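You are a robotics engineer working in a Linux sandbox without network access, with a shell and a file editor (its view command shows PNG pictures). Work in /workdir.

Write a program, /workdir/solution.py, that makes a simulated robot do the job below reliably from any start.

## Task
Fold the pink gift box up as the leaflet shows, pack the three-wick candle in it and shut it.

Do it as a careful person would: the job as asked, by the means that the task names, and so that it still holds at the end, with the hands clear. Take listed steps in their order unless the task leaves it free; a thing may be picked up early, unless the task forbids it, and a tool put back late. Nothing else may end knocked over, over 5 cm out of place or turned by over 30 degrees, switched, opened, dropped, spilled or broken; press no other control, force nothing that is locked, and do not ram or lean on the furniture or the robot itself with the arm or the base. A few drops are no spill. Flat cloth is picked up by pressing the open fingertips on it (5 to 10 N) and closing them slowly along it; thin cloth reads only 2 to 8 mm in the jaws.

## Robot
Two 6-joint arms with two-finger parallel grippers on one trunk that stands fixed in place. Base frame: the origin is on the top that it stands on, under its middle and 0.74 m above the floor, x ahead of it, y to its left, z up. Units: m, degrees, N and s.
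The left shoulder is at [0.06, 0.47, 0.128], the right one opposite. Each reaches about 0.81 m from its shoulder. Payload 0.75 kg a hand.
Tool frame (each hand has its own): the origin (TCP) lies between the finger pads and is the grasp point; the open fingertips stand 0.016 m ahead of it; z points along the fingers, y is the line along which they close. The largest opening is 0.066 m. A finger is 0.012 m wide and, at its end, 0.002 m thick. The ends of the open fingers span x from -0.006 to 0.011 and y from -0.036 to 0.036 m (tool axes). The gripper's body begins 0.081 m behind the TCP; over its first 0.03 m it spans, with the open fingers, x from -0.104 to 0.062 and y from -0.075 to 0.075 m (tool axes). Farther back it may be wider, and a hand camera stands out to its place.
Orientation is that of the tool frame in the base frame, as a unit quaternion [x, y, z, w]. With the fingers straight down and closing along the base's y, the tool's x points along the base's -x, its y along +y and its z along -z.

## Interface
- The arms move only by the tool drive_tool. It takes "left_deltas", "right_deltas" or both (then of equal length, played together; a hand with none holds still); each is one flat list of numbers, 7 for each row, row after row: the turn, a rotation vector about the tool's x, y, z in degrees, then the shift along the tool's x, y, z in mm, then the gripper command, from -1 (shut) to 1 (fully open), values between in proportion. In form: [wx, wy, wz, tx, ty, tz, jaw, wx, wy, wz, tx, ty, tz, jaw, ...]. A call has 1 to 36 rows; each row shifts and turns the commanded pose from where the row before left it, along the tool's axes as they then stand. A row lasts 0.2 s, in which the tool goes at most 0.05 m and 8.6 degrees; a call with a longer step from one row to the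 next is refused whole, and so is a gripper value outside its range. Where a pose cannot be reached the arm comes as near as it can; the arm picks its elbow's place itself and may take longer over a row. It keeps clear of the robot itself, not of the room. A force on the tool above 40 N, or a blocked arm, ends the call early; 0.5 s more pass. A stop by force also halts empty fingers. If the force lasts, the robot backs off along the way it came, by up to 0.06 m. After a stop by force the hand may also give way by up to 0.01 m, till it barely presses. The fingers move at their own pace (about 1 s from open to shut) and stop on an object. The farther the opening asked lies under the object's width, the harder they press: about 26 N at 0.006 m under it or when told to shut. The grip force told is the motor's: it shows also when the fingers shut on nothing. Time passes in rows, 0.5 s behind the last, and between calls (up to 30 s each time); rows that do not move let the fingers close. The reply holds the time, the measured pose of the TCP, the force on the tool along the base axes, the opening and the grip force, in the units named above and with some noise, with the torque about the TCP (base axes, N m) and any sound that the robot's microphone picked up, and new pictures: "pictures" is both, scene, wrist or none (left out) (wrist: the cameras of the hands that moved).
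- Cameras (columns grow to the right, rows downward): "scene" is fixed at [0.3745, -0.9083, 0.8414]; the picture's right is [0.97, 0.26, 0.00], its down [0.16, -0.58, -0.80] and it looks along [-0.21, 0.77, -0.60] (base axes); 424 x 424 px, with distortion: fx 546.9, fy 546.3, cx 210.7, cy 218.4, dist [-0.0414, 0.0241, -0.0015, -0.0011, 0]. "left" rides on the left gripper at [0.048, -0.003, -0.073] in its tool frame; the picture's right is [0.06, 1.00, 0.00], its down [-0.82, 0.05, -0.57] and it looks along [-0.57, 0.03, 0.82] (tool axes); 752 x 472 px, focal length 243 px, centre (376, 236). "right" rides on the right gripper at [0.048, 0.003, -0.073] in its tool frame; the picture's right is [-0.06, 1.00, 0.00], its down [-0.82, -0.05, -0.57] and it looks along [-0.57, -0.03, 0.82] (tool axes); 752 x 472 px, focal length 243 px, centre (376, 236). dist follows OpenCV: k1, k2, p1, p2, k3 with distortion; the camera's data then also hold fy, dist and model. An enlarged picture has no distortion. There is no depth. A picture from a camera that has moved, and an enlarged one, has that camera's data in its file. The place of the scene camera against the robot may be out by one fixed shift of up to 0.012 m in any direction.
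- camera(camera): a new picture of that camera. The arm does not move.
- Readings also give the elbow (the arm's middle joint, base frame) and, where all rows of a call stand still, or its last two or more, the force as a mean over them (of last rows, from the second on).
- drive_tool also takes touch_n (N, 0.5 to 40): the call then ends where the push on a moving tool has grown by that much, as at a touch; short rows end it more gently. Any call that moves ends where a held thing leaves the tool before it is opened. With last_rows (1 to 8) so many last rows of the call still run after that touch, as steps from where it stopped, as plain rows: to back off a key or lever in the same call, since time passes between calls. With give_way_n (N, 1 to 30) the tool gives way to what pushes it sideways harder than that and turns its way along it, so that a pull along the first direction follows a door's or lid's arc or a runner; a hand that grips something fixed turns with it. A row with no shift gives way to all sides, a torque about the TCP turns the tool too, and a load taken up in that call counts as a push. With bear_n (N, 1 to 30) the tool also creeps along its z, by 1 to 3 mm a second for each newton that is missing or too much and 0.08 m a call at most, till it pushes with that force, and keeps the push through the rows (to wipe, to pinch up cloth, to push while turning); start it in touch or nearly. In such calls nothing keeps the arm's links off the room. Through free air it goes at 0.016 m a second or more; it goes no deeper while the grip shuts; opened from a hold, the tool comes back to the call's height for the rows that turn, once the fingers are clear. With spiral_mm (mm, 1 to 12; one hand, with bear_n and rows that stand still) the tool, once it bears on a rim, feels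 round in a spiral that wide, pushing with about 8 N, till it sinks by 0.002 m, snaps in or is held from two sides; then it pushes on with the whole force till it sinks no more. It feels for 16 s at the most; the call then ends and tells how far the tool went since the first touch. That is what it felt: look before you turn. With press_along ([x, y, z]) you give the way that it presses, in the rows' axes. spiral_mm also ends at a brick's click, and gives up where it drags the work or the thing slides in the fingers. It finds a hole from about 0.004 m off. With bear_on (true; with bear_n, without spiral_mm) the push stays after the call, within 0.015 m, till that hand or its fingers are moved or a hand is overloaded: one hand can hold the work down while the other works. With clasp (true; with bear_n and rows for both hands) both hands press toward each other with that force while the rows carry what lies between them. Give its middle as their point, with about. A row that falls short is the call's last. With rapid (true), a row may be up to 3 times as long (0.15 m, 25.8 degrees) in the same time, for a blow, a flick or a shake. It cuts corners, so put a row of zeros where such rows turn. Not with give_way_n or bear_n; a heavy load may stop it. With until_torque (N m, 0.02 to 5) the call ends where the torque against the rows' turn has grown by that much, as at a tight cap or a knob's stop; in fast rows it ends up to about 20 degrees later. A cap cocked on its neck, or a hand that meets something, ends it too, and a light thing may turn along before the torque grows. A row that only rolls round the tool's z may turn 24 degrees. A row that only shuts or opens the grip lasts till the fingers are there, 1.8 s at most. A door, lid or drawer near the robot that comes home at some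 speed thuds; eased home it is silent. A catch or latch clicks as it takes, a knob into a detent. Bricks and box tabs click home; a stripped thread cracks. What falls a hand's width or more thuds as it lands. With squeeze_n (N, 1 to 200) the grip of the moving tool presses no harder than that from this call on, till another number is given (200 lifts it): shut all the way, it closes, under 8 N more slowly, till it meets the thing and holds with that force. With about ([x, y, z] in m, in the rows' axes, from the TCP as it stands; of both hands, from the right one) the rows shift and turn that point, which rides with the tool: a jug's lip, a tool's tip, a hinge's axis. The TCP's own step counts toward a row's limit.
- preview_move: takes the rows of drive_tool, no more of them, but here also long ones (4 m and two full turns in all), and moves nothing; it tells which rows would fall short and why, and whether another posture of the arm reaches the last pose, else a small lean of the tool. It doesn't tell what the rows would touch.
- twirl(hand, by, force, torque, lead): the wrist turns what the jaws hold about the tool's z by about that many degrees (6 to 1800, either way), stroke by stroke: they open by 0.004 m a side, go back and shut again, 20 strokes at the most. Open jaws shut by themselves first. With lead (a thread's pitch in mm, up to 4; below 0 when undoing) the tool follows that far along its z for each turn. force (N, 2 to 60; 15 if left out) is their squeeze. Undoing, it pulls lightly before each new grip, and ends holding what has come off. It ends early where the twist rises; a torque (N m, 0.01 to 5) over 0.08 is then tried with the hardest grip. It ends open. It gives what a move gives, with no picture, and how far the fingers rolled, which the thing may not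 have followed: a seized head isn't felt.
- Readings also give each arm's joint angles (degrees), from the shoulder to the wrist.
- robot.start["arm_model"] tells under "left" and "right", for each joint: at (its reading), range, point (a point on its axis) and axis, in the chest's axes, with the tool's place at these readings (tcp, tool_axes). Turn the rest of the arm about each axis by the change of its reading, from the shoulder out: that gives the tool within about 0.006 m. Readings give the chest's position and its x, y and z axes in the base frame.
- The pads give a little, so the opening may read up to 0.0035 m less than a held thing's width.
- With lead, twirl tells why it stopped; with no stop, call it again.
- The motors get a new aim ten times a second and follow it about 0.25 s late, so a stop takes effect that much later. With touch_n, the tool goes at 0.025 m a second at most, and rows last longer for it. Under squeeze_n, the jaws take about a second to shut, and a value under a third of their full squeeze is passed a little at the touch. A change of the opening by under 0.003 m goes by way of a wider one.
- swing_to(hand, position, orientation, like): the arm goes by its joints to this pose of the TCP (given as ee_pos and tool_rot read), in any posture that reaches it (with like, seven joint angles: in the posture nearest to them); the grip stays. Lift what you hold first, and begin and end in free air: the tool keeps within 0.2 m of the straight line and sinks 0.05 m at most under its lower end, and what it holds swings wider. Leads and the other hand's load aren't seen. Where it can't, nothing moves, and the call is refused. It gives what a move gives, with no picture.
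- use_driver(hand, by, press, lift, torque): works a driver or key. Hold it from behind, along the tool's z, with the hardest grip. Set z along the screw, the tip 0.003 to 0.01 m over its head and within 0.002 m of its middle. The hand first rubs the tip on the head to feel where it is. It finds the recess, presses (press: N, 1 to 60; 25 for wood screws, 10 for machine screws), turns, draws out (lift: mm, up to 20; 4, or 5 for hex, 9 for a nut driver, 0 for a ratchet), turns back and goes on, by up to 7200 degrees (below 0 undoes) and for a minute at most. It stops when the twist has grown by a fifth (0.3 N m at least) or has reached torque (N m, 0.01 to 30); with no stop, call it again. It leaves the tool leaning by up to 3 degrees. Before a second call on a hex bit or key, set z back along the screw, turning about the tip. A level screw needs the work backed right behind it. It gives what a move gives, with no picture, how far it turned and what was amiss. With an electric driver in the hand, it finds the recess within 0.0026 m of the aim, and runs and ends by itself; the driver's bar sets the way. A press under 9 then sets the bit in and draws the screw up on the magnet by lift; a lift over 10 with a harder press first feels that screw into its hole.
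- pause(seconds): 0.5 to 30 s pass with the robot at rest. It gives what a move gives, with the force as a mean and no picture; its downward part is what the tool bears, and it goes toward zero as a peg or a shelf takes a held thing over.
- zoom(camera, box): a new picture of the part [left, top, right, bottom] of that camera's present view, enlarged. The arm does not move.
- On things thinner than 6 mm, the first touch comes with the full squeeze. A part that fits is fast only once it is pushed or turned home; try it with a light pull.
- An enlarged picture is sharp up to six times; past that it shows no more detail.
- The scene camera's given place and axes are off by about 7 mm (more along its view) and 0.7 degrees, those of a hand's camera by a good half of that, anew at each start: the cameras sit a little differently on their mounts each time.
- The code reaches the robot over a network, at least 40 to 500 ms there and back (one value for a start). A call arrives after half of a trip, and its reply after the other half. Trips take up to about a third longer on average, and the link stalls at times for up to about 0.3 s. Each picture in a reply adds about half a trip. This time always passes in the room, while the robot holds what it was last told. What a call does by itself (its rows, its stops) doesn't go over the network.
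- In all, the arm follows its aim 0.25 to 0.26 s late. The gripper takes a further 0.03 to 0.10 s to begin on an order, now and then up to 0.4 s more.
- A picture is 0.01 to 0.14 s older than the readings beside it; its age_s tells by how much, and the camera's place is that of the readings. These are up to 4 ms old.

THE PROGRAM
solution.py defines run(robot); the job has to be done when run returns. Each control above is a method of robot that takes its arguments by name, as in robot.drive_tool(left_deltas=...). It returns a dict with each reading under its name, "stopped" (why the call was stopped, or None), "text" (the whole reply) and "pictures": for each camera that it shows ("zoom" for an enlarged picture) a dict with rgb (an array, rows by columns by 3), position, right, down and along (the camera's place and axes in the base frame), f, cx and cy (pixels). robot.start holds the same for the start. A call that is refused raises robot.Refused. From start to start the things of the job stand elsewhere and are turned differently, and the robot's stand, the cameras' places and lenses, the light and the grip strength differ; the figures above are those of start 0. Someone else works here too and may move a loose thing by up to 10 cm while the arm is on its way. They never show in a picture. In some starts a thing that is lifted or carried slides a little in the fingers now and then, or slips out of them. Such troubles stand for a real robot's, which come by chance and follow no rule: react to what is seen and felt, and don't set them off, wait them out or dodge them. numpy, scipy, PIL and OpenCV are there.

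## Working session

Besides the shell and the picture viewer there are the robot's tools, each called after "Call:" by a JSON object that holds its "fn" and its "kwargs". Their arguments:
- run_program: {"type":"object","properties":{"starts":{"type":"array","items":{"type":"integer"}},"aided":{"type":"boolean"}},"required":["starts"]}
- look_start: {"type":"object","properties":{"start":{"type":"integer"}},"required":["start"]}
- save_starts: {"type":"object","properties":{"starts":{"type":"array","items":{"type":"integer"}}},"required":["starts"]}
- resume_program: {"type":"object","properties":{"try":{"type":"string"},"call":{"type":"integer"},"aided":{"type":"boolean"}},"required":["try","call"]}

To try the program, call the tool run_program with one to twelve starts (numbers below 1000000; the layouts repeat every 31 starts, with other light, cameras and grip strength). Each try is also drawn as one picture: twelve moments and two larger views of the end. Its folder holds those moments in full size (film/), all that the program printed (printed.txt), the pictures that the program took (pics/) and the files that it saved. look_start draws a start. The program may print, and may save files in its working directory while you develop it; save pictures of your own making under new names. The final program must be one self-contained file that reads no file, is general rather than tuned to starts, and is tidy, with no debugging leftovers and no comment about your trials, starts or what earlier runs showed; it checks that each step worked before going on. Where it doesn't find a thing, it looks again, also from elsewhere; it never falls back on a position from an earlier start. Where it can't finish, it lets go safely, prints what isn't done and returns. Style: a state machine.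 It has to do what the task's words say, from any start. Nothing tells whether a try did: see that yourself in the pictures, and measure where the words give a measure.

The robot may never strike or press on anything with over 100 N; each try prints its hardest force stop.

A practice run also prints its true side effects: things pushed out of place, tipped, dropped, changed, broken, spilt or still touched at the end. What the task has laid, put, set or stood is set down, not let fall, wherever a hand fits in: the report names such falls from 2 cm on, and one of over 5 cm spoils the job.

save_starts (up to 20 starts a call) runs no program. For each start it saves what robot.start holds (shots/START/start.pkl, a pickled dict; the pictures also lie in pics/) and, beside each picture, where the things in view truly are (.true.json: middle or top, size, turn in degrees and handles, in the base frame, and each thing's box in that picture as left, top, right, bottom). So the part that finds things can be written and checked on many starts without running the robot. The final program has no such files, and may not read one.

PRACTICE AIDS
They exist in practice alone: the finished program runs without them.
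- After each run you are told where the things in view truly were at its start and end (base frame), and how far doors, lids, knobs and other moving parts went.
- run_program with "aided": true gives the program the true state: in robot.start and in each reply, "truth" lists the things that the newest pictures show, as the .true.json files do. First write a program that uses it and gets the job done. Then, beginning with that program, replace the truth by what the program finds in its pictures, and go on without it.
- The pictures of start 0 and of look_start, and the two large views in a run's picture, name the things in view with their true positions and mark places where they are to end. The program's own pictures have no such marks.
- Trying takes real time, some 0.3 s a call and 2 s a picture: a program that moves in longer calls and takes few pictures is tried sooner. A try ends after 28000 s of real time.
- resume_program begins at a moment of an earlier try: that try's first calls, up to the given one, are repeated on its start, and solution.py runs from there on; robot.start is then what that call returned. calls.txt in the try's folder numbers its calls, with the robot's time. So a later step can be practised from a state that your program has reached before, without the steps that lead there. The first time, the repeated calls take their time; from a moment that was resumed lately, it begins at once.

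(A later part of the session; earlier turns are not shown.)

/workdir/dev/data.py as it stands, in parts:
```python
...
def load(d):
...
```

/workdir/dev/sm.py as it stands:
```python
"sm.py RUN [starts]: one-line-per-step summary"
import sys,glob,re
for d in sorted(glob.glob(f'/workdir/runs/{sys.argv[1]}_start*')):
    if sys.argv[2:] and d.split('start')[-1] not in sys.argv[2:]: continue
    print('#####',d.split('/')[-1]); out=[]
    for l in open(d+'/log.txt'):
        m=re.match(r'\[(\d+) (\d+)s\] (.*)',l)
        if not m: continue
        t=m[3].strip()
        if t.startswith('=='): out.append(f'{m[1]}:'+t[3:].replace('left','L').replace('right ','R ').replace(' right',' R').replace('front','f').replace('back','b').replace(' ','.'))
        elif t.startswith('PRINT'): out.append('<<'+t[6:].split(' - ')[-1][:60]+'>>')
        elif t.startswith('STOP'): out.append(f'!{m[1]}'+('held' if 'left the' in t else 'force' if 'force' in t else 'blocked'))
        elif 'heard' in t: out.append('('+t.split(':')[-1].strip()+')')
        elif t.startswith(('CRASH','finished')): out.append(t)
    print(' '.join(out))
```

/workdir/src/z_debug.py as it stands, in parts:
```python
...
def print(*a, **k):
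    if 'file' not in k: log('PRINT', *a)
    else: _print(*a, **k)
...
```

```bash
cd /workdir && sed -n 296,490p src/f_steps.py
```

```text
    other = OTHER[hand]
    hold(rig, other)
    lift, shift = (20, 0) if rig.seated else (30, -4)
    grip = rig.now(other)

    def scoop(angle, depth, rise):
        axes = on_side(angle, 0, 0, 0).axes
        return fingertip(vec(22, 88.3 + 110 * cos(angle), 110 * sin(angle) + rise) + axes[:, 2] * depth, axes, 50, 1)

    def tipped(share):
        return grip.by(shift * share, 0, (lift + 1) * share).pressing(6 * (share < .15))

    start = scoop(0, 19, 16)
    rig.swing(hand, start.by(0, 28, 90))
    rig.glide(hand, start.by(0, 28, 4))
    rig.go(other, tipped(1), step=8)
    rig.go(hand, start, step=6)
    way = rig.path(hand, [scoop(8, 18, 12), scoop(16, 17, 7), scoop(24, 16, 2), scoop(32, 15, 0)], 6, 4)
    rig.play({hand: way, other: [rig.placed(other, tipped(share)) for share in np.linspace(1, 0, len(way) + 1)[1:]]})
    rig.work(hand, *(on_side(*stage, gap=40, side=1) for stage in (
        (45, 4, 4, 32, 1), (65, 5, 5, 33, 1), (86, 8, 7, 34, 1), (90, 25, 9, 35, 2), (90, 55, 9, 36, 2))), step=6)
    rig.work(hand, *(on_side(*stage, gap=40, side=1) for stage in ((85, 35, 3, 38), (60, 25, 0, 42), (40, 18, 0, 66))),
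             step=14)
    rig.go(hand, rig.now(hand).by(0, 30, 40))
    rig.look({**side_creases(hand, 46, 23, 2), 'back': 85})


def on_outer_wall(angle, force=0, off=0):
    """The outer fingertip on a side's outer wall at this angle, the inner one over the rest of that side."""
    up, inward = vec(0, cos(angle), sin(angle)), vec(0, -sin(angle), cos(angle))
    axes = lean(25, np.interp(angle, (45, 90), (40, 25)))
    return fingertip(vec(16, 88.3, 1.5) + 44 * up - (1.5 + off) * inward, axes, 66, 1, force * inward)


def roll_side(rig, hand):
    """Rolls a raised side's inner wall over the ears and squeezes it down against the outer wall."""
    hold(rig, OTHER[hand])
    outer, top, inner = (rig.box.angles[name] for name in side_creases(hand, 0, 0, 0))
    if top + inner < 70:
        outer, top = min(outer, 60), min(top, 30)
        way = [on_side(*stage) for stage in ((outer - 15, top - 4, 0, 66), (outer - 5, top - 2, 0, 34),
                                             (60, 35, 3, 32, 1), (86, 50, 6, 33, 1), (90, 70, 10, 35, 2))]
    else:
        way = [on_outer_wall(outer, off=10).drawn_back(45), on_outer_wall(outer, off=8),
               on_outer_wall((outer + 90) / 2, 1), on_outer_wall(90, 2)]
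    rig.swing(hand, way[0].by(0, 20, 50))
    rig.glide(hand, way[0])
    rig.heard = ''
    rig.work(hand, *way[1:], on_side(90, 90, 12, 37, 2, 48), on_side(90, 90, 30, 39, 2, 44), step=6)
    for inner, gap in ((48, 37), (64, 28), (76, 20)):
        rig.go(hand, on_side(90, 90, inner, 40, 2 * cos(inner), gap, along=2 * sin(inner)), step=5)
    close_side(rig, hand)


def close_side(rig, hand):
    """Squeezes the side between the fingers shut, and rocks the hand inward to draw its tabs into their slots."""
    aim = on_side(90, 90, 90, 40, 0, 10, along=3)
    for gap in (10, 0):
        rig.go(hand, aim.but(gap=gap), step=5)
    rig.go(hand, aim.but(gap=0, axes=rot(X * rad(11)) @ aim.axes).pressing(4), turn=3)
    aim = rig.now(hand).pressing(0).but(gap=40)
    rig.go(hand, aim, aim.by(0, 0, 90), aim.by(20, 70, 110), step=14)
    rig.pressed.discard(hand)
    rig.look({**side_creases(hand, 90, 81, 98), 'back': 86})


def squeeze_side(rig, hand):
    """Squeezes a side again whose tabs have missed their slots."""
    hold(rig, OTHER[hand])
    aim = on_side(90, 90, 90, 40, 0, 10).but(gap=36)
    rig.swing(hand, aim.by(20, 30, 110))
    rig.glide(hand, aim.by(10, 0, 60), aim)
    close_side(rig, hand)


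def seat_side(rig, hand):
    """Presses on a side's ridge until its tabs click into the floor."""
    aim = Aim((8, 82.5, 57), lean(16, 0, 270), 0)
    if rig.holder == hand:
        let_go(rig)
    rig.swing(hand, aim.by(25, 30, 70))
    rig.confirm(hand)
    rig.glide(hand, aim.by(0, 0, 10))
    for force in (5, 10, 13):
        rig.go(hand, aim.pressing(force), step=4)
        if force > 5 and 'click' in rig.heard:
            break
    rig.lift_off(hand, 50, (30, 60, 30))
    (rig.seated if 'click' in rig.heard else rig.pressed).add(hand)
    rig.look({**side_creases(hand, 90, 90, 90), f'{hand} front ear': 90, f'{hand} back ear': 90})


# ------------------------------------------------------------------------------------------- steps: the candle

CANDLE_RIM, CANDLE_NORMAL = oblong(CANDLE[0], CANDLE[1], 12)
WORK_AREA = vec((-99, 100), (50, 120), (90, 220), (140, 222), (150, 300), (200, 340), (400, 340), (400, -370),
                (140, -370), (120, -285), (50, -280), (-99, -150))
GRIP_DEPTH = 23
ON_TABLE, IN_HAND = (20, 20, 1.5, .7, .7, 10), (10, 10, 4, 4, 4, 3)


def note_candle(rig, top):
    """Keeps the place of the candle's top, or None, and whether that is within the walls of the folded box."""
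    rig.candle = top
    rig.packed = top is not None and len(rig.seated) == 2 and all(abs(carry(inverse(rig.box.frame), top[:3, 3])) < 45)


def find_candle(rig, near=None):
    """Finds the candle on the table, with a hand's camera from one place after another."""
    let_go(rig)
    spots = [(130, 280 * SIDE[hand]) for hand in HANDS] + [(200, 100), (200, -100), (60, 200), (60, -200)]
    for x, y in ([near[:2, 3]] if near is not None else []) + spots:
        hand, rig.frame = LEFT if y > 0 else RIGHT, np.eye(4)
        rig.rest(OTHER[hand])
        lookout = Aim((max(x, 100) + 60, np.clip(abs(y), 200, 260), 150), lean(10, 0, 0), 66)
        rig.swing(hand, lookout)
        rig.go(hand, lookout)
        around = pose(origin=(x, y, CANDLE[2]))
        views = rig.hand_views([hand]) + [rig.scene_view(carry(around, CANDLE_RIM), 150)]
        rig.frame = rig.box.frame
        note_candle(rig, align_candle(search_candle(around, views, 168), views, ON_TABLE))
        if rig.candle is not None:
            return
    raise Trouble('the candle is not to be seen')


def grip_place(hand, top):
    """Place and turn of a candle with this top; of its two turns, the one that is easier on the hand's wrist."""
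    x, y = top[:2, 3]
    easy = deg(np.arctan2(SHOULDER[hand][1] - y, SHOULDER[hand][0] - x)) - 90 * SIDE[hand]
    return vec(x, y, easy + (heading(top) - easy + 90) % 180 - 90)


def candle_hand(rig):
    return LEFT if rig.candle[1, 3] > 0 else RIGHT


def spare_reach(hand, top):
    """By how much a candle is far enough from the arm's foot for the hand, which is wide across it, to grip it."""
    away = top[:2, 3] - SHOULDER[hand][:2]
    return norm(away) - 142 - 45 * min(1, 1.5 * abs(unit(away) @ top[:2, 0]))


def sight_candle(rig, hand, near, slack=ON_TABLE):
    """The candle's top as this hand's camera shows it close to where it is expected; None if it is not there."""
    views = rig.hand_views([hand])
    top = align_candle(near, views, slack)
    if top is None:
        top = align_candle(search_candle(near, views, 16), views, slack)
    return top if top is not None and norm(offset(top, near)[:2]) < 18 else None


def facing_out(hand, point):
    """The frame at this point of the table whose u points away from the arm's foot."""
    x, y = point[:2] - SHOULDER[hand][:2]
    return place(*point[:2], deg(np.arctan2(y, x)))


def clear_of_edge(frame):
    """Whether a candle there keeps to the part of the table that lies under the blank and the robot."""
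    x = carry(frame, CANDLE_RIM)[:, 0]
    return -50 < x.min() and x.max() < 278


def push_candle_out(rig):
    """Pushes a candle that stands too near the arm's foot away, at the best point of its side that is in reach."""
    def worth(push):
        point, normal = push
        lever = np.cross(normal, point)[2]
        share = 40 / (36 ** 2 + lever ** 2)
        end = top @ place(*-36 ** 2 * share * normal[:2], deg(lever * share))
        return spare_reach(hand, end) + 10 * clear_of_edge(end)

    let_go(rig)
    hand = candle_hand(rig)
    rig.frame = facing_out(hand, rig.candle[:3, 3])
    tip = Aim((0, 0, rig.candle[2, 3] - 11), lean(18, 0), 0)
    rig.swing(hand, tip.by(10, 0, 120))
    rig.glide(hand, tip.by(0, 0, 60).but(gap=66))
    top = sight_candle(rig, hand, rig.candle)
    pushes = [] if top is None else sorted(zip(CANDLE_RIM, CANDLE_NORMAL), key=worth, reverse=True)
    for point, normal in pushes:
        start, end = carry(top, [point + 14 * normal, point - 40 * normal])
        rig.frame = facing_out(hand, start)
        if norm((start - SHOULDER[hand])[:2]) > 112 and rig.can_reach(hand, tip):
            rig.glide(hand, tip.by(0, 0, 28))
            rig.go(hand, tip, step=5)
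            rig.ride({hand: tip}, facing_out(hand, end), step=6)
            break
    rig.lift_off(hand, 90)
    find_candle(rig, rig.candle)


def take_candle(rig, hand):
    """Grips the candle across its middle and lifts it a little; tells whether it did, else it finds the candle anew."""
```

```bash
cd /workdir && cp solution.py dev/last_debug_solution.py && cp sol_099.py solution.py && cat src/g_main.py && cat dev/s.sh dev/lg.sh dev/mk2.sh
```

```text
# ----------------------------------------------------------------------------------------------- state machine
# Each state has a function that names the step, with its arguments, that the things as last seen still need, or
# None once the state's goal is met. Every step ends with a look, so a step that has failed is named again.

def back_away(rig):
    """Lets go, and takes both hands up and out to their places of rest."""
    set_candle_down(rig)
    rig.holder, rig.frame = None, np.eye(4)
    for hand in HANDS:
        aim = rig.reached(hand)
        aim = aim.but(gap=min(66, aim.gap + 20))
        if aim.point[2] < 140 or aim.point[1] < 150:
            out = aim.drawn_back(40)
            out = out.but(point=(*out.point[:2], max(out.point[2], 110)))
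            rig.go(hand, aim, step=20, squeeze_n=FULL_GRIP)
            rig.go(hand, aim.drawn_back(40), out, out.by(20, max(0, 190 - out.point[1]), 30), step=14)
        rig.rest(hand)


def recover(rig):
    """After trouble: backs away and measures the whole box anew."""
    back_away(rig)
    if rig.blanks:
        rig.frame = rig.box.frame
        rig.look(rig.box.angles)
    rig.upset = False


def with_candle(rig, action):
    """That step, unless the candle must first be brought to where it can be gripped."""
    return action if spare_reach(candle_hand(rig), rig.candle) > 0 else push_candle_out,


def rolled_sides(rig):
    return [side for side in HANDS if rig.box.angles[f'{side} outer'] > 80 and rig.box.angles[f'{side} top'] > 55]


def finding(rig):
    if not rig.blanks:
        return find_blank,
    if rig.candle is None:
        return find_candle,


def clearing(rig):
    if len(rig.seated) < 2 and candle_in_the_way(rig):
        return with_candle(rig, park_candle)


def raising_walls(rig):
    angles = rig.box.angles
    if angles['front'] < 50:
        if not at_station(rig, 'front'):
            return drag_blank,
        if len(rig.blanks) < 2:
            return survey_again,
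    elif angles['back'] < 50 and not at_station(rig, 'back'):
        return slide_to_back_station,
    for wall in WALLS:
        if angles[wall] < 50:
            return (raise_wall if angles[f'right {wall} ear'] > 12 else flip_ear), wall


def folding_ears(rig):
    angles = rig.box.angles
    for side in HANDS:
        for wall, good in (('back', 70), ('front', 80)):
            step = fold_ear, side, wall
            if angles[f'{side} outer'] < 25 and angles[f'{side} {wall} ear'] < (good if rig.tries[step] < 2 else 65):
                return step


def closing_sides(rig):
    angles, rolled = rig.box.angles, rolled_sides(rig)
    for side in (RIGHT, LEFT):
        if not rolled and angles['back'] < min(84, rig.most_upright - 2):
            return right_back_wall, side
        if side not in rolled:
            return (roll_side if angles[f'{side} outer'] > 25 else raise_side), side
        if side not in rig.seated:
            return (squeeze_side if side in rig.pressed else seat_side), side


def packing(rig):
    if not rig.packed:
        return with_candle(rig, pack_candle)
    if not rig.set_down and rig.tries[reseat_candle,] < 3:
        return reseat_candle,


def folding_flaps(rig):
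    angles = rig.box.angles
    if angles['lid'] > 62:
        return None
    if angles['lid'] > 27:
        return open_lid, RIGHT
    for side in HANDS:
        if angles[f'{side} wing'] < 35:
            return bend_flap, side, 'wing'
        if angles[f'{side} wing'] < 78:
            return fold_wing, side
    if angles['tuck'] < 48:
        return bend_flap, RIGHT, 'tuck'


def shutting(rig):
    angles = rig.box.angles
    if angles['lid'] + angles['back'] < 177.5:
        return (press_lid if angles['lid'] > 62 else shut_lid), RIGHT


STATES = {finding: 'find the blank and the candle',
          clearing: 'take the candle out of the way',
          raising_walls: 'raise the front and the back wall',
          folding_ears: 'fold the four ears in',
          closing_sides: 'roll the sides over the ears until their tabs click',
          packing: 'set the candle in the box',
          folding_flaps: 'fold the wings and the tuck flap of the lid',
          shutting: 'shut the lid'}
USUAL_TRIES = 4
MORE_TRIES = {find_candle: 10, push_candle_out: 6, park_candle: 6, pack_candle: 8, drag_blank: 6, flip_ear: 7,
              raise_wall: 6, right_back_wall: 6, raise_side: 6, seat_side: 6, recover: 15}


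def transition(rig, state):
    """The next state and its step: the first state whose goal is not met, or none. Trouble is cleared up first."""
    if rig.upset:
        return state, (recover,)
    for state in STATES:
        if step := state(rig):
            return state, step
    return None, None


def give_up(rig, state):
    """Lets go safely, and prints the goals that are not met."""
    rig.stops = 0
    try:
        back_away(rig)
    except Trouble as trouble:
        print(f'back_away: {trouble}')
    goals = list(STATES.values())
    print('Not done:', '; '.join(goals[goals.index(STATES[state]):]))


def run(robot):
    """Does step after step until all goals are met, or until one step has failed too often."""
    rig = Rig(robot)
    state, step = transition(rig, finding)
    while state:
        action, *arguments = step
        rig.tries[step] += 1
        if rig.tries[step] > MORE_TRIES.get(action, USUAL_TRIES):
            return give_up(rig, state)
        rig.stops = 0
        try:
            action(rig, *arguments)
        except Trouble as trouble:
            print(f'{action.__name__}: {trouble}')
            rig.upset = True
        state, step = transition(rig, state)
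    print('The candle is packed and the box is shut.')
#!/bin/bash
python3 /workdir/dev/sm.py "$@" | sed 's/finished.*//; s/<<The candle is packed and the box is shut.>>/OK/; s/fold_ear/fe/g; s/[0-9]*:find_blank //; s/(click, click)/cc/g; s/slide_to_b_station/slide/; s/right_b_wall/rbw/g; s/_candle//g; s/bend_flap/bf/g; s/fold_wing/fw/g; s/_side//g; s/_again//; s/_blank//g'
#!/bin/bash
# lg.sh TRY [from-pattern] : compact log
sed -n "/${2:-.}/,\$p" /workdir/runs/$1*/log.txt | sed 's/ prior.*true/ /; s/\[\([0-9]*\) [0-9]*s\]/\1/; s/  */ /g; s/; the commanded.*//' | cut -c1-150
#!/bin/bash
# mk2.sh [extra files] : solution.py from src
cd /workdir/src; cat a_base.py b_box.py c_vision.py c_track.py d_rig.py e_look.py f_steps.py g_main.py "$@" > ../solution.py; python3 -m py_compile ../solution.py
```

```bash
cd /workdir && grep LIDCHECK runs/103_*/log.txt; python3 dev/ev8.py 103; cat dev/p_ajar.py; cat dev/ev8.py
```

```text
runs/103_start204/log.txt:[412 824s] LIDCHECK 178.0 true 85.9 91.4 87.9
runs/103_start230/log.txt:[409 845s] LIDCHECK 174.0 true 82.9 91.4 87.9
runs/103_start230/log.txt:[418 862s] LIDCHECK 177.7 true 86.7 91.4 87.9
103_start204 shut_lid right true 177.3 free 177.3 scan 178 [-108  -87  -60  -13    0  -76  -62]
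103_start230 shut_lid right true 174.3 free 174.2 scan 174 [-120  -69    0  -28  -90 -104 -100]
103_start230 press_lid right true 178.1 free 177.7 scan 178 [-165 -114  -74  -13    0  -74  -40]
_home = press_home
def press_home(rig, hand):
    D.presses = getattr(D, 'presses', 0) + 1
    if D.presses > 2: return _home(rig, hand)
    rig.go(hand, on_lid(76, 2), on_lid(82 + 2 * D.presses, 1 + D.presses), step=5)
    lifted = rig.reached(hand).by(4, 0, 13)
    rig.go(hand, lifted, step=12)
    rig.go(hand, lifted.by(10, 0, 8), lifted.by(10, 0, 60), lifted.by(26, 120, 90))
_check = check_lid
def check_lid(rig):
    _check(rig); log('LIDCHECK', round(rig.box.angles['lid'] + rig.box.angles['back'], 1), 'true', D.ang['lid'], D.ang['back'], D.ang['front'])
"ev8.py RUN : final lid check on recorded pictures"
exec(open('/workdir/dev/ev.py').read())
SHUT={'lid':90,'tuck':89,'back':91,'front':89}
for d in sorted(glob.glob(f'/workdir/runs/{sys.argv[1]}_*')):
    d=d.split('/')[-1]
    for r in tracks(d):
        if '_lid' not in r['step']: continue
        vs=data.views(r,View)
        f=track([Box(r['frame'],{**r['angles'],**SHUT}),Box(r['frame'],r['before'])],vs,r['unsure'],r['fixed'] or ())
        b=Box(place(*f.frame[:2,3],heading(f.frame)),f.angles)
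        m=np.array([merit(settle(b.bent({**SHUT,'lid':l}),vs,{}),vs) for l in range(79,92,2)])
        print(d,r['step'],'true',round(r['ang']['lid']+r['ang']['back'],1),'free',round(f.angles['lid']+f.angles['back'],1),'scan',170+2*m.argmax(),(m-m.max()).round().astype(int))
```

```bash
cd /workdir; dev/s.sh 103 202; dev/lg.sh 103_start202 fold_ear | head -120
```

```text
##### 103_start202
17:find 22:drag 35:park 56:survey 69:flip_ear.f 84:raise_wall.f 102:slide 114:flip_ear.b 128:raise_wall.b <<raise_wall: swing_to was refused: it found no way there; not>> 145:recover 159:fe.L.b 175:fe.L.f 183:fe.R.b 201:fe.R.f 209:rbw.R 217:raise.R 228:rbw.R 236:roll.R 249:roll.R 262:roll.R 275:roll.R 288:roll.R <<Not done: roll the sides over the ears until their tabs clic>> 
159 == fold_ear left back
161 . hold:1266 | r g66 e[-1,1,-4] F[-8,-6,-5]
161 confirm 0.69 apart 1.5
162 . hold:1267 | r g44 e[0,-2,-2] F[-6,-6,3]
163 . hold:1268 fro=89 bac=76 box[283.0, -17.0, 14.0] | r g2 e[-1,0,-6] F[12,12,0]
164 . hold:1275 box[217.0, -3.0, 0.0] | r g2 e[0,0,-5] F[9,11,-1]
165 . hold:1276 | r g2 e[0,1,-5] F[8,12,10]
166 . hold:1277 | l g66 e[0,1,-4] F[5,-3,-2]
167 track 2 [216.0, -4.0, 0.0] cpu 0.5 agree 0.66 
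 saw fro=90 bac=77 | off 
169 . fold_ear:1307 | l g0 e[-1,-2,2] F[-4,7,2]
170 . fold_ear:1310 bac=65 Lbear=146 | l g0 e[-2,0,2] F[-6,9,2] | r g2 e[-1,2,-5] F[0,4,9]
171 . fold_ear:1311 Lbear=75 | l g0 e[1,-2,-1] F[6,-9,-4] | r g2 e[-1,2,-5] F[2,2,8]
172 . fold_ear:1312 | l g0 e[0,0,-1] F[-1,-2,-7]
174 . fold_ear:1313 | l g44 e[0,1,-5] F[3,-1,-7]
175 track 2 [215.0, -6.0, 1.0] cpu 0.8 agree 0.64 
 saw bac=64 Lbear=76 | off 
175 == fold_ear left front
177 . fold_ear:1305 | l g0 e[1,-1,-1] F[2,-1,4]
178 . fold_ear:1310 Lfear=164 | l g0 e[2,2,0] F[-5,11,1] | r g2 e[-2,3,-5] F[0,-3,6]
179 . fold_ear:1311 Lfear=83 | l g0 e[-1,1,-2] F[5,-10,-6] | r g2 e[-2,3,-5] F[-1,-2,5]
180 . fold_ear:1312 | l g0 e[0,1,-1] F[1,-2,-7]
182 . fold_ear:1313 | l g63 e[0,1,-2] F[5,-4,-4]
183 track 2 [214.0, -7.0, 1.0] cpu 0.5 agree 0.68 
 saw Lfear=85 | off 
183 == fold_ear right back
184 . let_go:1253 fro=72 box[210.0, -6.0, 1.0] | r g30 e[-1,-1,-1] F[9,10,-1]
187 . hold:1266 | l g66 e[-1,2,-3] F[-4,3,-4]
187 confirm 0.62 apart 3.6
188 . hold:1267 | l g44 e[0,0,1] F[-4,8,2]
189 . hold:1268 fro=89 box[213.0, -6.0, 0.0] | l g2 e[0,-4,2] F[-4,5,3]
190 . hold:1275 box[214.0, -1.0, 0.0] | l g2 e[-2,-2,2] F[6,-11,0]
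191 . hold:1276 | l g2 e[-2,-1,3] F[1,-6,16]
192 . hold:1277 | r g66 e[0,1,-4] F[3,3,-4]
193 track 2 [214.0, -1.0, 0.0] cpu 0.5 agree 0.65 
 saw fro=89 | off 
195 . fold_ear:1307 Rbear=3 | r g0 e[1,-2,2] F[-4,-10,2]
196 . fold_ear:1310 bac=68 Rbear=162 | l g2 e[-2,-1,3] F[-2,-6,14] | r g0 e[-2,0,0] F[-7,-13,1]
197 . fold_ear:1311 bac=67 Rbear=83 | l g2 e[-1,-1,3] F[2,-5,16] | r g0 e[-1,0,-1] F[8,9,-5]
198 . fold_ear:1312 | r g0 e[0,-1,-1] F[0,1,-7]
200 . fold_ear:1313 | r g45 e[0,0,-4] F[6,6,-1]
201 track 2 [214.0, 0.0, 0.0] cpu 0.8 agree 0.64 
 saw Rbear=83 | off 
201 == fold_ear right front
203 . fold_ear:1305 | r g0 e[0,0,-1] F[2,1,6]
204 . fold_ear:1310 Rfear=167 | l g2 e[-2,-1,3] F[1,-4,16] | r g0 e[2,1,0] F[-6,-13,0]
205 . fold_ear:1311 Rfear=85 | l g2 e[-2,-1,3] F[-4,2,11] | r g0 e[0,-1,-3] F[7,10,-5]
206 . fold_ear:1312 | r g0 e[0,2,-2] F[0,1,-7]
208 . fold_ear:1313 | r g49 e[-1,0,-4] F[1,4,-5]
209 track 2 [215.0, 0.0, 0.0] cpu 0.5 agree 0.66 
 saw Rfear=85 | off 
209 == right_back_wall right
211 . right_back_wall:1329 | r g26 e[-1,0,0] F[2,1,6]
212 . right_back_wall:1330 Rbear=81 | r g2 e[-2,1,-2] F[-1,-3,1]
213 . right_back_wall:1333 fro=92 bac=93 Rbear=90 box[217.0, -1.0, 2.0] | l g3 e[-2,0,3] F[5,-2,14] | r g2 e[3,2,0] F[-15,-13,4]
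214 . right_back_wall:1335 bac=79 Rbear=83 | r g24 e[1,1,-5] F[10,11,-2]
216 . right_back_wall:1336 | r g66 e[1,0,-4] F[4,5,-4]
217 track 2 [217.0, -1.0, 2.0] cpu 1.5 agree 0.60 
 saw fro=91 bac=79 | off 
217 == raise_side right
219 . raise_side:1372 | r g60 e[1,0,0] F[3,1,4]
220 . raise_side:1373 fro=78 bac=76 box[211.0, 3.0, 0.0] | l g2 e[-2,3,-6] F[0,-2,-8]
221 . raise_side:1374 | r g50 e[1,-1,1] F[-6,-7,3]
222 . raise_side:1376 fro=89 Rout=20 Rtop=8 Rinn=7 box[215.0, 2.0, 0.0] | l g2 e[-1,2,3] F[0,-2,14] | r g50 e[1,1,-3] F[0,0,-10]
223 . raise_side:1377 Rfear=90 Rout=90 Rtop=48 Rinn=13 Rbear=94 | l g2 e[0,1,3] F[-4,6,14] | r g40 e[1,0,-1] F[-7,-12,1]
224 . raise_side:1379 Rfear=85 Rout=46 Rtop=22 Rinn=2 Rbear=82 | l g2 e[0,1,3] F[-3,2,16] | r g40 e[0,0,-1] F[9,7,-2]
225 . raise_side:1381 | r g40 e[0,1,-2] F[-2,1,-8]
227 . raise_side:1382 | r g66 e[1,0,-4] F[4,3,-2]
228 track 2 [215.0, 2.0, 0.0] cpu 1.2 agree 0.58 
 saw bac=75 Rout=46 Rtop=22 | off 
228 == right_back_wall right
230 . right_back_wall:1329 | r g26 e[0,-1,-1] F[1,2,5]
231 . right_back_wall:1330 | r g2 e[-1,-1,-2] F[1,2,5]
232 . right_back_wall:1333 fro=92 Rfear=88 bac=93 Rbear=90 | l g2 e[-1,1,2] F[5,0,16] | r g2 e[2,1,0] F[-14,-12,5]
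233 . right_back_wall:1335 Rout=40 bac=79 Rbear=83 | r g24 e[2,0,-5] F[10,10,-3]
235 . right_back_wall:1336 | r g66 e[0,0,-3] F[4,4,-2]
236 track 2 [217.0, 1.0, 1.0] cpu 1.4 agree 0.58 
 saw bac=79 Rbear=82 Rout=38 | off 
236 == roll_side right
238 . roll_side:1404 | r g50 e[0,1,1] F[2,0,6]
239 . roll_side:1406 fro=90 Rfear=90 Rout=90 Rtop=69 Rinn=59 Rbear=95 | l g2 e[0,1,3] F[-3,-1,11] | r g44 e[4,5,-2] F[-6,-9,4]
240 . roll_side:1408 Rout=88 Rinn=75 Rbear=89 | r g37 e[2,2,-3] F[3,5,7]
241 . roll_side:1408 Rtop=66 Rinn=92 | r g29 e[2,2,-5] F[9,14,0]
242 . roll_side:1408 Rtop=64 Rinn=104 | r g18 e[3,1,-4] F[10,16,0]
243 . close_side:1416 Rinn=114 | r g10 e[4,0,-4] F[10,18,-1]
244 . close_side:1416 Rinn=117 | r g9 e[4,0,-4] F[10,18,0]
245 . close_side:1417 Rtop=64 | r g9 e[3,1,-4] F[-7,-12,2]
246 . close_side:1419 Rfear=86 Rout=52 Rtop=36 Rinn=66 bac=79 Rbear=83 | r g40 e[1,0,-5] F[8,13,0]
248 . close_side:1421 | r g66 e[0,0,-5] F[2,4,-4]
249 track 2 [217.0, 2.0, 1.0] cpu 1.4 agree 0.56 
 saw Rout=49 Rtop=47 Rinn=60 | off Rtop=10 Rinn=-6
249 == roll_side right
251 . roll_side:1404 | r g66 e[0,0,0] F[2,0,6]
252 . roll_side:1406 Rfear=89 Rout=84 Rtop=28 Rinn=100 Rbear=88 | l g2 e[1,1,3] F[-3,1,16] | r g44 e[3,2,0] F[-5,-5,4]
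253 . roll_side:1408 Rout=88 Rtop=49 | r g37 e[2,4,-5] F[1,0,4]
254 . roll_side:1408 Rtop=57 Rinn=105 | r g28 e[2,2,-7] F[8,13,-2]
255 . roll_side:1408 Rinn=114 | r g20 e[2,3,-7] F[8,14,-2]
256 . close_side:1416 Rinn=120 | r g11 e[4,-1,-6] F[11,21,-3]
257 . close_side:1416 | r g9 e[3,-2,-6] F[10,19,0]
258 . close_side:1417 Rtop=62 Rinn=117 | r g9 e[3,0,-4] F[-7,-10,1]
259 . close_side:1419 Rfear=86 Rout=52 Rtop=36 Rinn=70 bac=79 Rbear=83 | r g40 e[0,1,-4] F[8,12,1]
261 . close_side:1421 | r g66 e[-1,0,-4] F[4,4,-2]
262 track 2 [216.0, 1.0, 0.0] cpu 1.5 agree 0.56 
 saw Rtop=48 | off Rtop=12 Rinn=-8
262 == roll_side right
264 . roll_side:1404 | r g66 e[0,0,0] F[2,1,6]
265 . roll_side:1406 Rfear=89 Rout=85 Rtop=22 Rinn=102 Rbear=92 | l g2 e[0,1,2] F[-2,-3,12] | r g45 e[3,1,2] F[-7,-9,8]
266 . roll_side:1408 Rout=88 Rtop=46 Rinn=103 bac=80 Rbear=89 | r g37 e[3,3,-5] F[3,3,5]
267 . roll_side:1408 Rtop=56 Rinn=108 | r g28 e[1,3,-7] F[9,13,-2]
268 . roll_side:1408 Rinn=116 | r g20 e[1,2,-7] F[9,14,-3]
269 . close_side:1416 Rtop=59 Rinn=121 | r g12 e[3,-1,-6] F[10,20,-3]
270 . close_side:1416 | r g9 e[3,-2,-6] F[11,23,-1]
271 . close_side:1417 | r g9 e[3,-1,-4] F[-6,-9,2]
272 . close_side:1419 Rfear=86 Rout=52 Rtop=36 Rinn=71 bac=79 Rbear=83 | r g40 e[0,3,-5] F[9,12,1]
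274 . close_side:1421 | r g66 e[0,0,-4] F[6,4,-1]
275 track 2 [216.0, 2.0, 0.0] cpu 1.6 agree 0.56 
 saw | off Rtop=12 Rinn=-9
275 == roll_side right
277 . roll_side:1404 | r g66 e[0,0,-1] F[2,0,5]
278 . roll_side:1406 Rfear=89 Rout=85 Rtop=34 Rinn=96 Rbear=88 | l g2 e[1,1,2] F[-4,3,14] | r g44 e[4,4,-2] F[-7,-10,2]
```

```bash
cd /workdir && ls runs/103_start202 | head -20; ls runs/103_start202/pics | tail -40; cat src/z_debug.py
```

```text
calls.txt
film
film.png
log.txt
pics
printed.txt
rec.pkl
snaps.pkl
solution.py
230_right.json
230_right.png
231_zoom.json
231_zoom.png
238_right.json
238_right.png
239_zoom.json
239_zoom.png
247_right.json
247_right.png
248_zoom.json
248_zoom.png
256_right.json
256_right.png
257_zoom.json
257_zoom.png
268_right.json
268_right.png
269_zoom.json
269_zoom.png
276_right.json
276_right.png
277_zoom.json
277_zoom.png
290_right.json
290_right.png
291_zoom.json
291_zoom.png
304_right.json
304_right.png
305_zoom.json
305_zoom.png
318_right.json
318_right.png
319_zoom.json
319_zoom.png
332_right.json
332_right.png
333_zoom.json
333_zoom.png


# ==DEBUG==
import pickle, time, sys, traceback, base64
LOG = open('log.txt', 'w')
REC = open('rec.pkl', 'wb')
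SNAP = open('snaps.pkl', 'wb')
OPT = dict(truth=False, stop=None, state=None, film=())
TN = {'front wall': 'front', 'back wall': 'back', 'lid': 'lid', 'tuck flap': 'tuck'}
for _a, _b in (('right', 'left'), ('left', 'right')):
    for _c, _d in (('front ear', 'front ear'), ('back ear', 'back ear'), ('lid wing', 'wing'), ('outer wall', 'outer'), ('wall top', 'top'), ('inner wall', 'inner')):
        TN[_a + ' ' + _c] = _b + ' ' + _d
class D: n = 0; t = 0; ang = {}; box = candle = None; g = None; fresh = {}; step = ''
def log(*a): print(f'[{D.n} {D.t:.0f}s]', *a, file=LOG, flush=True)
def short(k): return ''.join(w[0].upper() if w in HANDS else w[0] if len(k.split()) == 3 and w != 'ear' else w[:3] for w in k.split())
def angs(a, ref=None, lim=3): return ' '.join(f'{short(k)}={a[k]:.0f}' for k in a if abs(a[k] - (ref or FLAT)[k]) > lim)
def xyh(F): return np.round([*F[:2, 3], heading(F)], 1).tolist()
def tplace(t): return place(*np.array(t['centre'][:2]) * 1000, t['yaw'] - 90) if t else np.eye(4)
def take_truth(r):
    for t in r.get('truth') or ():
        k = t['name'].replace('pink gift box ', '')
        if k in TN: D.ang[TN[k]] = t['now']; D.fresh[TN[k]] = D.n
        elif k == 'pink gift box': D.box = t
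        elif 'candle' in k: D.candle = t
_call = Mover.call
def call(g, control, **k):
    if control == 'drive_tool' and 'pictures' not in k and any(f in D.step for f in OPT['film']): k['pictures'] = 'scene'; film = True
    else: film = False
    f = sys._getframe(1); names = []
    while f: names.append(f.f_code.co_name); f = f.f_back
    if control == 'drive_tool' and set(names) & set(OPT.get('split', '').split(',')) and 'glide' not in names and 'look' not in names and 'hold' not in names and 'let_go' not in names and names.count('call') < 2:
        keys = [x for x in k if x.endswith('_deltas')]; rows = int(OPT.get('rows', 3)) * 7
        for i in range(0, len(k[keys[0]]), rows):
            r = call(g, control, **{**k, 'pictures': 'wrist', **{x: k[x][i:i + rows] for x in keys}})
            log('        at', *[f'{h[0]}{g.reached(h).point.round().astype(int).tolist()}' for h in HANDS])
            if r['stopped']: break
        return r
    D.n += 1
    r = _call(g, control, **k); D.t = r.get('t', D.t); before = dict(D.ang); take_truth(r)
    for c, p in (r.get('pictures') or {}).items(): p['file'] = f'{D.n:03d}_{c}'
    if r['stopped']: log('   STOP', sys._getframe(2).f_code.co_name, r['stopped'][:120])
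    for line in r['text'].split('\n'):
        if 'heard' in line: log('  ', line[:100])
        if re.search('short|reach|near as', line) and 'every row' not in line: log('   SHORT', control, line[:300])
    if control in ('drive_tool', 'swing_to'):
        f = sys._getframe(1)
        while f and ('rig' not in f.f_locals or f.f_code.co_name[0] == '<'): f = f.f_back
        at = f and f'{f.f_code.co_name}:{f.f_lineno}'; moved = [h for h in HANDS if h + '_deltas' in k or k.get('hand') == h]
        pickle.dump(dict(kind='move', n=D.n, at=at, ang=dict(D.ang), tbox=D.box, tcandle=D.candle, frame=g.box and g.box.frame, hands={h: (a.tool(a.q), a.opening) for h, a in g.arms.items()}), REC)
        if control == 'drive_tool':
            box = xyh(tplace(D.box)); shifted = norm(np.subtract(box, getattr(D, 'lastbox', box))) > 1.9; D.lastbox = box
            log('     .', at, angs(D.ang, {**FLAT, **before}, 1.4), f'box{box}' if shifted else '', *[f"| {h[0]} g{g.arms[h].opening:.0f} e{(g.reached(h).point - g.now(h).point).round().astype(int).tolist()} F{np.round(r[h + '_ft_force']).astype(int).tolist()}".replace(', ', ',') for h in moved])
    return r
Mover.call = call
_vinit = View.__init__
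def vinit(v, picture, camera, slack): _vinit(v, picture, camera, slack); v.file = picture.get('file', '000_scene'); v.first = camera.copy()
View.__init__ = vinit
def record(kind, views, **k):
    g = D.g
    pickle.dump(dict(kind=kind, n=D.n, step=D.step, views=[(v.file, v.first, v.slack[::3], v.focal, v.centre + .5) for v in views], ang=dict(D.ang), fresh=dict(D.fresh), tbox=D.box, tcandle=D.candle,
                     candle=g.candle, packed=g.packed, holder=g.holder, hands={h: (a.tool(a.q), a.opening) for h, a in g.arms.items()}, **k), REC); REC.flush()
_track = track
def track(starts, views, unsure, *a):
    t0 = time.process_time(); prior = starts[0]
    found = _track(starts, views, unsure, *a); raw = found
    fresh = {n: v for n, v in D.ang.items() if D.fresh[n] >= D.n - 2}
    if OPT['truth'] and found: found = found.bent(fresh)
    record('track', views, frame=prior.frame, angles=dict(prior.angles), before=dict(starts[-1].angles), unsure=list(unsure), fixed=a and list(a[0]), found=raw and (raw.frame, raw.angles))
    log('  track', len(views), 'prior', xyh(prior.frame), 'got', found and xyh(found.frame), 'true', xyh(tplace(D.box)), f'cpu {time.process_time() - t0:.1f}', raw and f'agree {agreement(raw, views):.2f}',
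        '\n        saw', raw and angs(raw.angles, {**FLAT, **getattr(D, 'told', {})}, 1.5), '| off', raw and fresh and angs({n: raw.angles[n] - fresh[n] for n in fresh}, None, 3))
    if raw: D.told = dict(raw.angles)
    return found
_agree = agreement
def agreement(box, views):
    out = _agree(box, views)
    if sys._getframe(1).f_code.co_name == 'confirm':
        record('confirm', views, frame=D.g.frame, angles=box.angles, found=(box.frame, box.angles)); log(f'  confirm {out:.2f} apart {apart(box.frame, D.g.frame):.1f}')
    return out
_alc = align_candle
def align_candle(top, views, *a, **k):
    found = _alc(top, views, *a, **k); record('candle', views, frame=top, found=found)
    log('  candle', 'got', found is not None and xyh(found), found is not None and round(found[2, 3]), 'true', D.candle and (xyh(tplace(D.candle)), D.candle['centre'][2], D.candle['tilt']))
    return found
_cal = Rig.calibrate
def calibrate(g, sightings, blanks):
    out = _cal(g, sightings, blanks)
    log('  calib', len(sightings), out[1].astype(int), xyh(out[0][-1]), 'true', xyh(tplace(D.box)), *[f'{h[0]} {deg(a.bias).round(1)} {a.shift.round(1)}' for h, a in g.arms.items()])
    return out
Rig.calibrate = calibrate
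_next = transition
def transition(g, state):
    state, s = _next(g, state); D.step = ' '.join([s[0].__name__, *map(str, s[1:])]) if s else 'end'; log('==', D.step)
    st = {k: v for k, v in vars(g).items() if k not in ('robot', 'overview', 'arms', 'box', 'sightings', 'tries')}
    st.update(arms={h: {**vars(a), 'aim': vars(a.aim)} for h, a in g.arms.items()}, box=g.box and vars(g.box), sightings=[vars(x) for x in g.sightings],
              over=(g.overview.camera, g.overview.focal, g.overview.centre), n=D.n, ang=D.ang, fresh=D.fresh, step=D.step)
    pickle.dump(st, SNAP); SNAP.flush()
    D.steps = getattr(D, 'steps', 0) + 1
    if s and OPT['stop'] and OPT['stop'] in D.step or D.steps > int(OPT.get('steps', 999)): return None, None
    return state, s
_rinit = Rig.__init__
def rinit(g, robot):
    D.g = g
    if not OPT['state']:
        _rinit(g, robot); take_truth(robot.start); log('start', xyh(tplace(D.box)), 'candle', xyh(tplace(D.candle)), 'scene', g.given_scene[:3, 3].round()); return
    st = pickle.loads(base64.b64decode(OPT['state'])); D.n, D.ang, D.fresh = st.pop('n'), st.pop('ang'), st.pop('fresh'); st.pop('step')
    camera, focal, centre = st.pop('over'); g.overview = View(dict(rgb=np.zeros((424, 424, 3), 'u1'), f=focal, cx=centre[0] + .5, cy=centre[1] + .5), camera, (0, 0))
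    vars(g).update(st); g.robot = robot; g.tries = Counter(); g.box = g.box and Box(**g.box); g.sightings = [Sighting(**x) for x in g.sightings]
    for h, v in list(g.arms.items()):
        a = g.arms[h] = Arm.__new__(Arm); vars(a).update(v); a.aim = Aim(**a.aim)
    for k, v in OPT.get('attrs', {}).items(): vars(g).setdefault(k, v)
Rig.__init__ = rinit
_print = print
def print(*a, **k):
    if 'file' not in k: log('PRINT', *a)
    else: _print(*a, **k)
_run = run
def run(robot):
    try: _run(robot)
    except Exception: log('CRASH', traceback.format_exc())
    log('finished', angs(D.ang))
```

```bash
cd /workdir && cat > dev/rollstat.py <<'E'
"rollstat.py RUNS : first roll-over of each try"
import sys,glob,pickle,numpy as np
def recs(d):
    f=open(d+'/rec.pkl','rb')
    while 1:
        try: yield pickle.load(f)
        except Exception: return
for run in sys.argv[1:]:
  for d in sorted(glob.glob(f'/workdir/runs/{run}_*')):
    try: R=[r for r in recs(d) if r['kind']=='move' and r['at']]
    except Exception as e: continue
    pk=max([r['ang'].get('back',0) for r in R] or [0])
    idx=[i for i,r in enumerate(R) if r['at'].startswith('roll_side')]
    if not idx: continue
    out=[]
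    starts=[i for i in idx if i-1 not in idx]
    for s in starts[:3]:
        j=s
        while j<len(R) and R[j]['at'].startswith(('roll_side','close_side')): j+=1
        seq=R[s:j]
        a0=seq[0]['ang']; h='right' if a0['right top']<55 else 'left'
        out.append(f"{h[0]} b{a0['back']:.0f}>{max(r['ang']['back'] for r in seq):.0f} "+' '.join(f"{r['ang'][h+' top']:.0f}/{r['ang'][h+' inner']:.0f}" for r in seq[-8:][::2]+seq[-1:]))
    print(d.split('/')[-1],f'P{pk:.0f}',' | '.join(out))
E
python3 dev/rollstat.py 080 088 094 096 098 102 103
```

```text
080_start12 P155 r b90>90 99/58 75/96 80/100 80/99 80/99 | l b86>86 98/60 70/106 80/100 81/99 81/99
080_start14 P150 r b87>87 98/57 76/95 80/101 80/99 80/99 | l b86>86 99/59 75/96 80/101 81/98 81/98
080_start15 P151 r b88>88 99/59 72/101 80/101 80/99 80/99 | l b86>86 98/60 71/103 80/101 80/99 80/99
080_start16 P154 r b89>89 98/58 71/104 80/100 80/99 80/99 | l b86>86 89/74 84/82 70/110 79/100 79/100
080_start18 P154 r b89>89 79/100 81/99 82/99 82/97 82/97 | l b86>86 98/60 71/104 80/100 81/98 81/98
080_start20 P154 r b89>89 99/57 74/98 81/100 81/98 81/98 | l b87>87 99/58 79/90 81/100 81/98 81/98
088_start59 P151 r b88>88 99/58 71/103 80/100 81/98 81/98 | l b86>86 99/59 70/105 80/100 81/98 81/98
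088_start62 P152 r b89>89 81/86 70/108 81/100 81/98 81/98 | l b87>87 98/60 70/108 80/100 80/99 80/99
088_start68 P152 r b88>88 98/59 73/100 81/100 81/98 81/98 | l b86>86 98/61 73/100 80/101 80/99 80/99
088_start69 P156 r b90>90 99/58 76/95 80/100 80/99 80/99 | l b86>86 99/57 80/89 81/100 81/98 81/98
088_start70 P152 r b88>88 80/100 81/100 82/99 82/97 82/97 | l b86>86 79/100 81/100 81/99 81/98 81/98
088_start71 P154 r b90>90 99/59 73/99 81/100 81/98 81/98 | l b87>87 98/58 72/101 82/99 82/97 82/97
088_start73 P153 r b90>90 79/100 81/99 82/98 82/97 82/97 | l b87>87 83/81 70/105 82/99 82/97 82/97
088_start75 P153 r b88>88 98/59 72/102 80/101 80/99 80/99 | l b86>86 98/58 73/99 80/101 80/99 80/99
088_start79 P154 r b89>89 99/57 79/89 80/100 80/99 80/99 | l b86>86 98/60 73/100 80/100 80/99 80/99
094_start103 P151 r b88>88 99/59 77/94 81/99 82/98 82/98 | l b86>86 98/56 76/94 80/100 81/98 81/98
094_start110 P148 r b86>86 78/101 80/100 82/99 82/97 82/97 | l b86>86 98/60 70/107 82/99 82/98 82/98
094_start112 P149 r b87>87 81/85 70/108 80/100 81/98 81/98 | l b86>86 75/104 81/99 83/97 83/96 83/96
094_start115 P150 r b88>88 98/60 70/108 83/97 83/96 83/96 | l b86>86 98/59 73/99 82/98 83/96 83/96
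094_start122 P149 r b87>87 79/100 80/100 81/100 81/98 81/98 | l b86>86 75/103 80/101 80/100 81/98 81/98
094_start123 P151 r b89>89 98/57 71/104 80/101 80/99 80/99 | l b86>86 98/60 71/104 80/101 81/98 81/98
094_start93 P148 r b85>85 92/69 71/109 80/101 80/100 80/100 | l b84>85 82/83 71/104 80/101 80/99 80/99
094_start94 P152 r b88>88 98/59 71/109 81/99 82/98 82/98 | l b86>86 99/58 70/110 80/100 81/98 81/98
094_start95 P154 r b89>89 99/58 73/99 81/100 82/98 82/98
094_start96 P152 r b89>89 99/58 74/99 80/101 80/99 80/99 | l b86>86 99/59 71/106 80/100 80/99 80/99
094_start97 P150 r b87>87 98/60 71/104 80/100 81/98 81/98 | l b86>86 99/58 76/95 80/100 81/98 81/98
094_start98 P152 r b88>88 99/59 73/99 81/100 82/98 82/98 | l b86>86 98/60 72/100 81/100 81/98 81/98
098_start122 P151 r b88>88 98/59 71/109 80/101 80/99 80/99 | l b85>86 78/101 80/100 81/99 82/98 82/98
098_start95 P154 r b89>89 99/58 71/103 81/99 82/97 82/97 | l b86>86 98/60 73/100 80/100 81/98 81/98
102_start216 P153 r b88>88 98/61 70/108 80/101 80/99 80/99 | l b86>86 99/58 72/102 80/100 80/99 80/99
102_start230 P151 r b88>88 78/101 81/100 82/99 82/97 82/97 | l b86>86 98/59 70/106 81/100 82/98 82/98
103_start202 P138 r b79>82 54/108 58/121 60/119 36/72 36/72 | r b79>81 54/108 58/121 60/119 36/72 36/72 | r b79>81 54/108 58/121 60/119 36/72 36/72
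103_start204 P153 r b88>88 80/100 80/100 83/98 83/96 83/96 | l b86>86 83/82 70/106 81/100 81/98 81/98
103_start230 P151 r b88>88 80/100 80/100 82/99 82/97 82/97 | l b86>86 98/60 70/106 80/100 80/99 80/99
```

```bash
cd /workdir && dev/lg.sh 103_start202 'raise_wall back' | head -32; echo; dev/lg.sh 103_start204 'raise_wall back' | head -36
```

```text
128 == raise_wall back
131 . raise_wall:1192 | l g0 e[0,0,-2] F[1,-3,4]
132 . raise_wall:1193 | l g0 e[0,0,-1] F[0,-6,12]
133 . raise_wall:1194 | r g66 e[0,0,-1] F[-3,-2,-4]
133 confirm 0.58 apart 3.0
134 . raise_wall:1195 | r g33 e[1,0,0] F[3,1,6]
135 . raise_wall:1196 Rbear=35 | r g20 e[1,1,1] F[10,5,-8]
136 . raise_wall:1197 Rbear=48 | r g2 e[1,1,1] F[7,3,-3]
137 . raise_wall:1198 | l g0 e[1,1,-8] F[-1,-1,-7]
138 . raise_wall:1198 | l g0 e[1,-1,0] F[3,-11,0]
139 . raise_wall:1202 bac=111 Rbear=-15 box[214.0, -51.0, 47.0] | r g2 e[-5,2,4] F[-1,0,2]
140 . raise_wall:1202 bac=137 Rbear=-26 box[216.0, -51.0, 46.0] | r g2 e[2,1,1] F[-8,-3,14]
142 . press_back_wall:1226 | l g0 e[-1,0,1] F[-1,12,1]
143 . press_back_wall:1227 | l g0 e[-4,2,-1] F[-1,-14,4]
144 . press_back_wall:1229 Rbear=-8 | r g25 e[0,2,-4] F[-2,1,-7]
145 PRINT raise_wall: swing_to was refused: it found no way there; nothing moved
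145 == recover
146 . back_away:1893 bac=87 Rbear=-3 Lbear=-1 box[277.0, -25.0, 23.0] | l g20 e[-2,0,0] F[-1,1,-2]
147 . back_away:1894 bac=79 box[280.0, -16.0, 15.0] | l g20 e[-1,0,2] F[2,-9,0]
149 . back_away:1893 | r g45 e[2,0,-1] F[-11,-6,-1]
150 . back_away:1894 | r g45 e[2,1,-1] F[-14,-4,-2]
152 . recover:1903 | l g66 e[0,1,-1] F[-2,1,-3] | r g66 e[0,1,-4] F[3,4,-5]
153 track 3 [280.0, -16.0, 15.0] cpu 21.6 None 
 saw None | off None
156 . recover:1903 | l g66 e[-1,2,-2] F[-2,1,-4] | r g66 e[-2,0,-2] F[-6,-3,-6]
159 track 3 [280.0, -16.0, 15.0] cpu 32.3 agree 0.70 
 saw bac=79 tuc=-3 Lbear=-1 Lwin=2 Rbear=-3 | off tuc=-3
159 == fold_ear left back
161 . hold:1266 | r g66 e[-1,1,-4] F[-8,-6,-5]
161 confirm 0.69 apart 1.5
162 . hold:1267 | r g44 e[0,-2,-2] F[-6,-6,3]
163 . hold:1268 fro=89 bac=76 box[283.0, -17.0, 14.0] | r g2 e[-1,0,-6] F[12,12,0]

128 == raise_wall back
131 . raise_wall:1192 | l g0 e[0,1,-1] F[1,-4,4]
132 . raise_wall:1193 | l g0 e[0,1,0] F[0,-1,12]
133 . raise_wall:1194 | r g66 e[-1,0,-2] F[0,2,-3]
133 confirm 0.69 apart 2.3
134 . raise_wall:1195 | r g32 e[0,0,0] F[-1,1,4]
135 . raise_wall:1196 Rbear=34 | r g20 e[2,1,1] F[9,4,-6]
136 . raise_wall:1197 Rbear=48 | r g2 e[1,1,1] F[7,4,-2]
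137 . raise_wall:1198 | l g0 e[1,1,-8] F[-1,2,-8]
138 . raise_wall:1198 | l g0 e[2,0,-1] F[2,-12,0]
139 . raise_wall:1202 Rbear=-14 bac=112 box[209.0, -39.0, 48.0] | r g2 e[-6,2,3] F[0,-1,2]
140 . raise_wall:1202 Rbear=-26 bac=136 | r g2 e[1,1,1] F[-9,-2,12]
142 . press_back_wall:1226 | l g0 e[-1,-1,-1] F[-2,14,1]
143 . press_back_wall:1227 | l g0 e[-4,2,0] F[0,-18,6]
144 . press_back_wall:1229 Rbear=-8 | r g24 e[0,1,-4] F[-1,1,-6]
146 . press_back_wall:1231 | r g0 e[1,0,0] F[2,0,6]
147 . press_back_wall:1233 Rbear=-15 bac=144 Lbear=-14 | l g0 e[-6,3,2] F[0,-9,13] | r g0 e[-6,3,-2] F[-5,-7,13]
148 . press_back_wall:1233 Rbear=-24 bac=148 Lbear=-23 | l g0 e[-7,3,5] F[0,-9,19] | r g0 e[-8,4,1] F[-7,-8,24]
149 . press_back_wall:1233 Rbear=-29 bac=147 Lbear=-29 | l g0 e[-3,4,3] F[-4,14,0] | r g0 e[-2,2,-2] F[7,7,0]
150 . press_back_wall:1233 Rbear=-37 bac=153 Lbear=-36 | l g0 e[-5,4,6] F[0,-9,26] | r g0 e[-6,3,2] F[-11,-10,22]
151 . press_back_wall:1233 bac=148 | l g0 e[-2,4,0] F[-1,9,0] | r g0 e[-3,2,-4] F[5,9,-3]
152 . press_back_wall:1235 Rbear=-32 bac=146 Lbear=-32 | l g0 e[1,2,-7] F[0,1,-8]
153 . press_back_wall:1235 Rbear=-27 Lbear=-27 | l g0 e[0,1,-1] F[1,-11,2]
154 . press_back_wall:1236 Rbear=-20 bac=89 Lbear=-20 box[219.0, -25.0, 49.0] | r g0 e[1,-1,1] F[3,10,-5]
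155 . press_back_wall:1239 | r g0 e[0,0,-1] F[-9,-6,-3]
158 . press_back_wall:1242 | l g66 e[0,0,-3] F[8,-5,0] | r g66 e[0,1,-4] F[5,2,-3]
159 track 3 [219.0, -25.0, 49.0] cpu 1.4 agree 0.74 
 saw bac=89 Lbear=-21 Rbear=-20 | off 
159 == fold_ear left back
161 . hold:1266 | r g66 e[0,2,-3] F[-6,-8,-4]
161 confirm 0.70 apart 0.7
162 . hold:1267 | r g44 e[0,0,-2] F[1,1,5]
163 . hold:1268 fro=89 bac=86 box[221.0, -22.0, 49.0] | r g2 e[0,-1,-6] F[10,13,0]
164 . hold:1275 box[215.0, -2.0, 1.0] | r g2 e[0,1,-4] F[8,10,-3]
165 . hold:1276 | r g2 e[-1,3,-5] F[1,2,4]
166 . hold:1277 | l g66 e[-1,1,-2] F[2,-2,-3]
```

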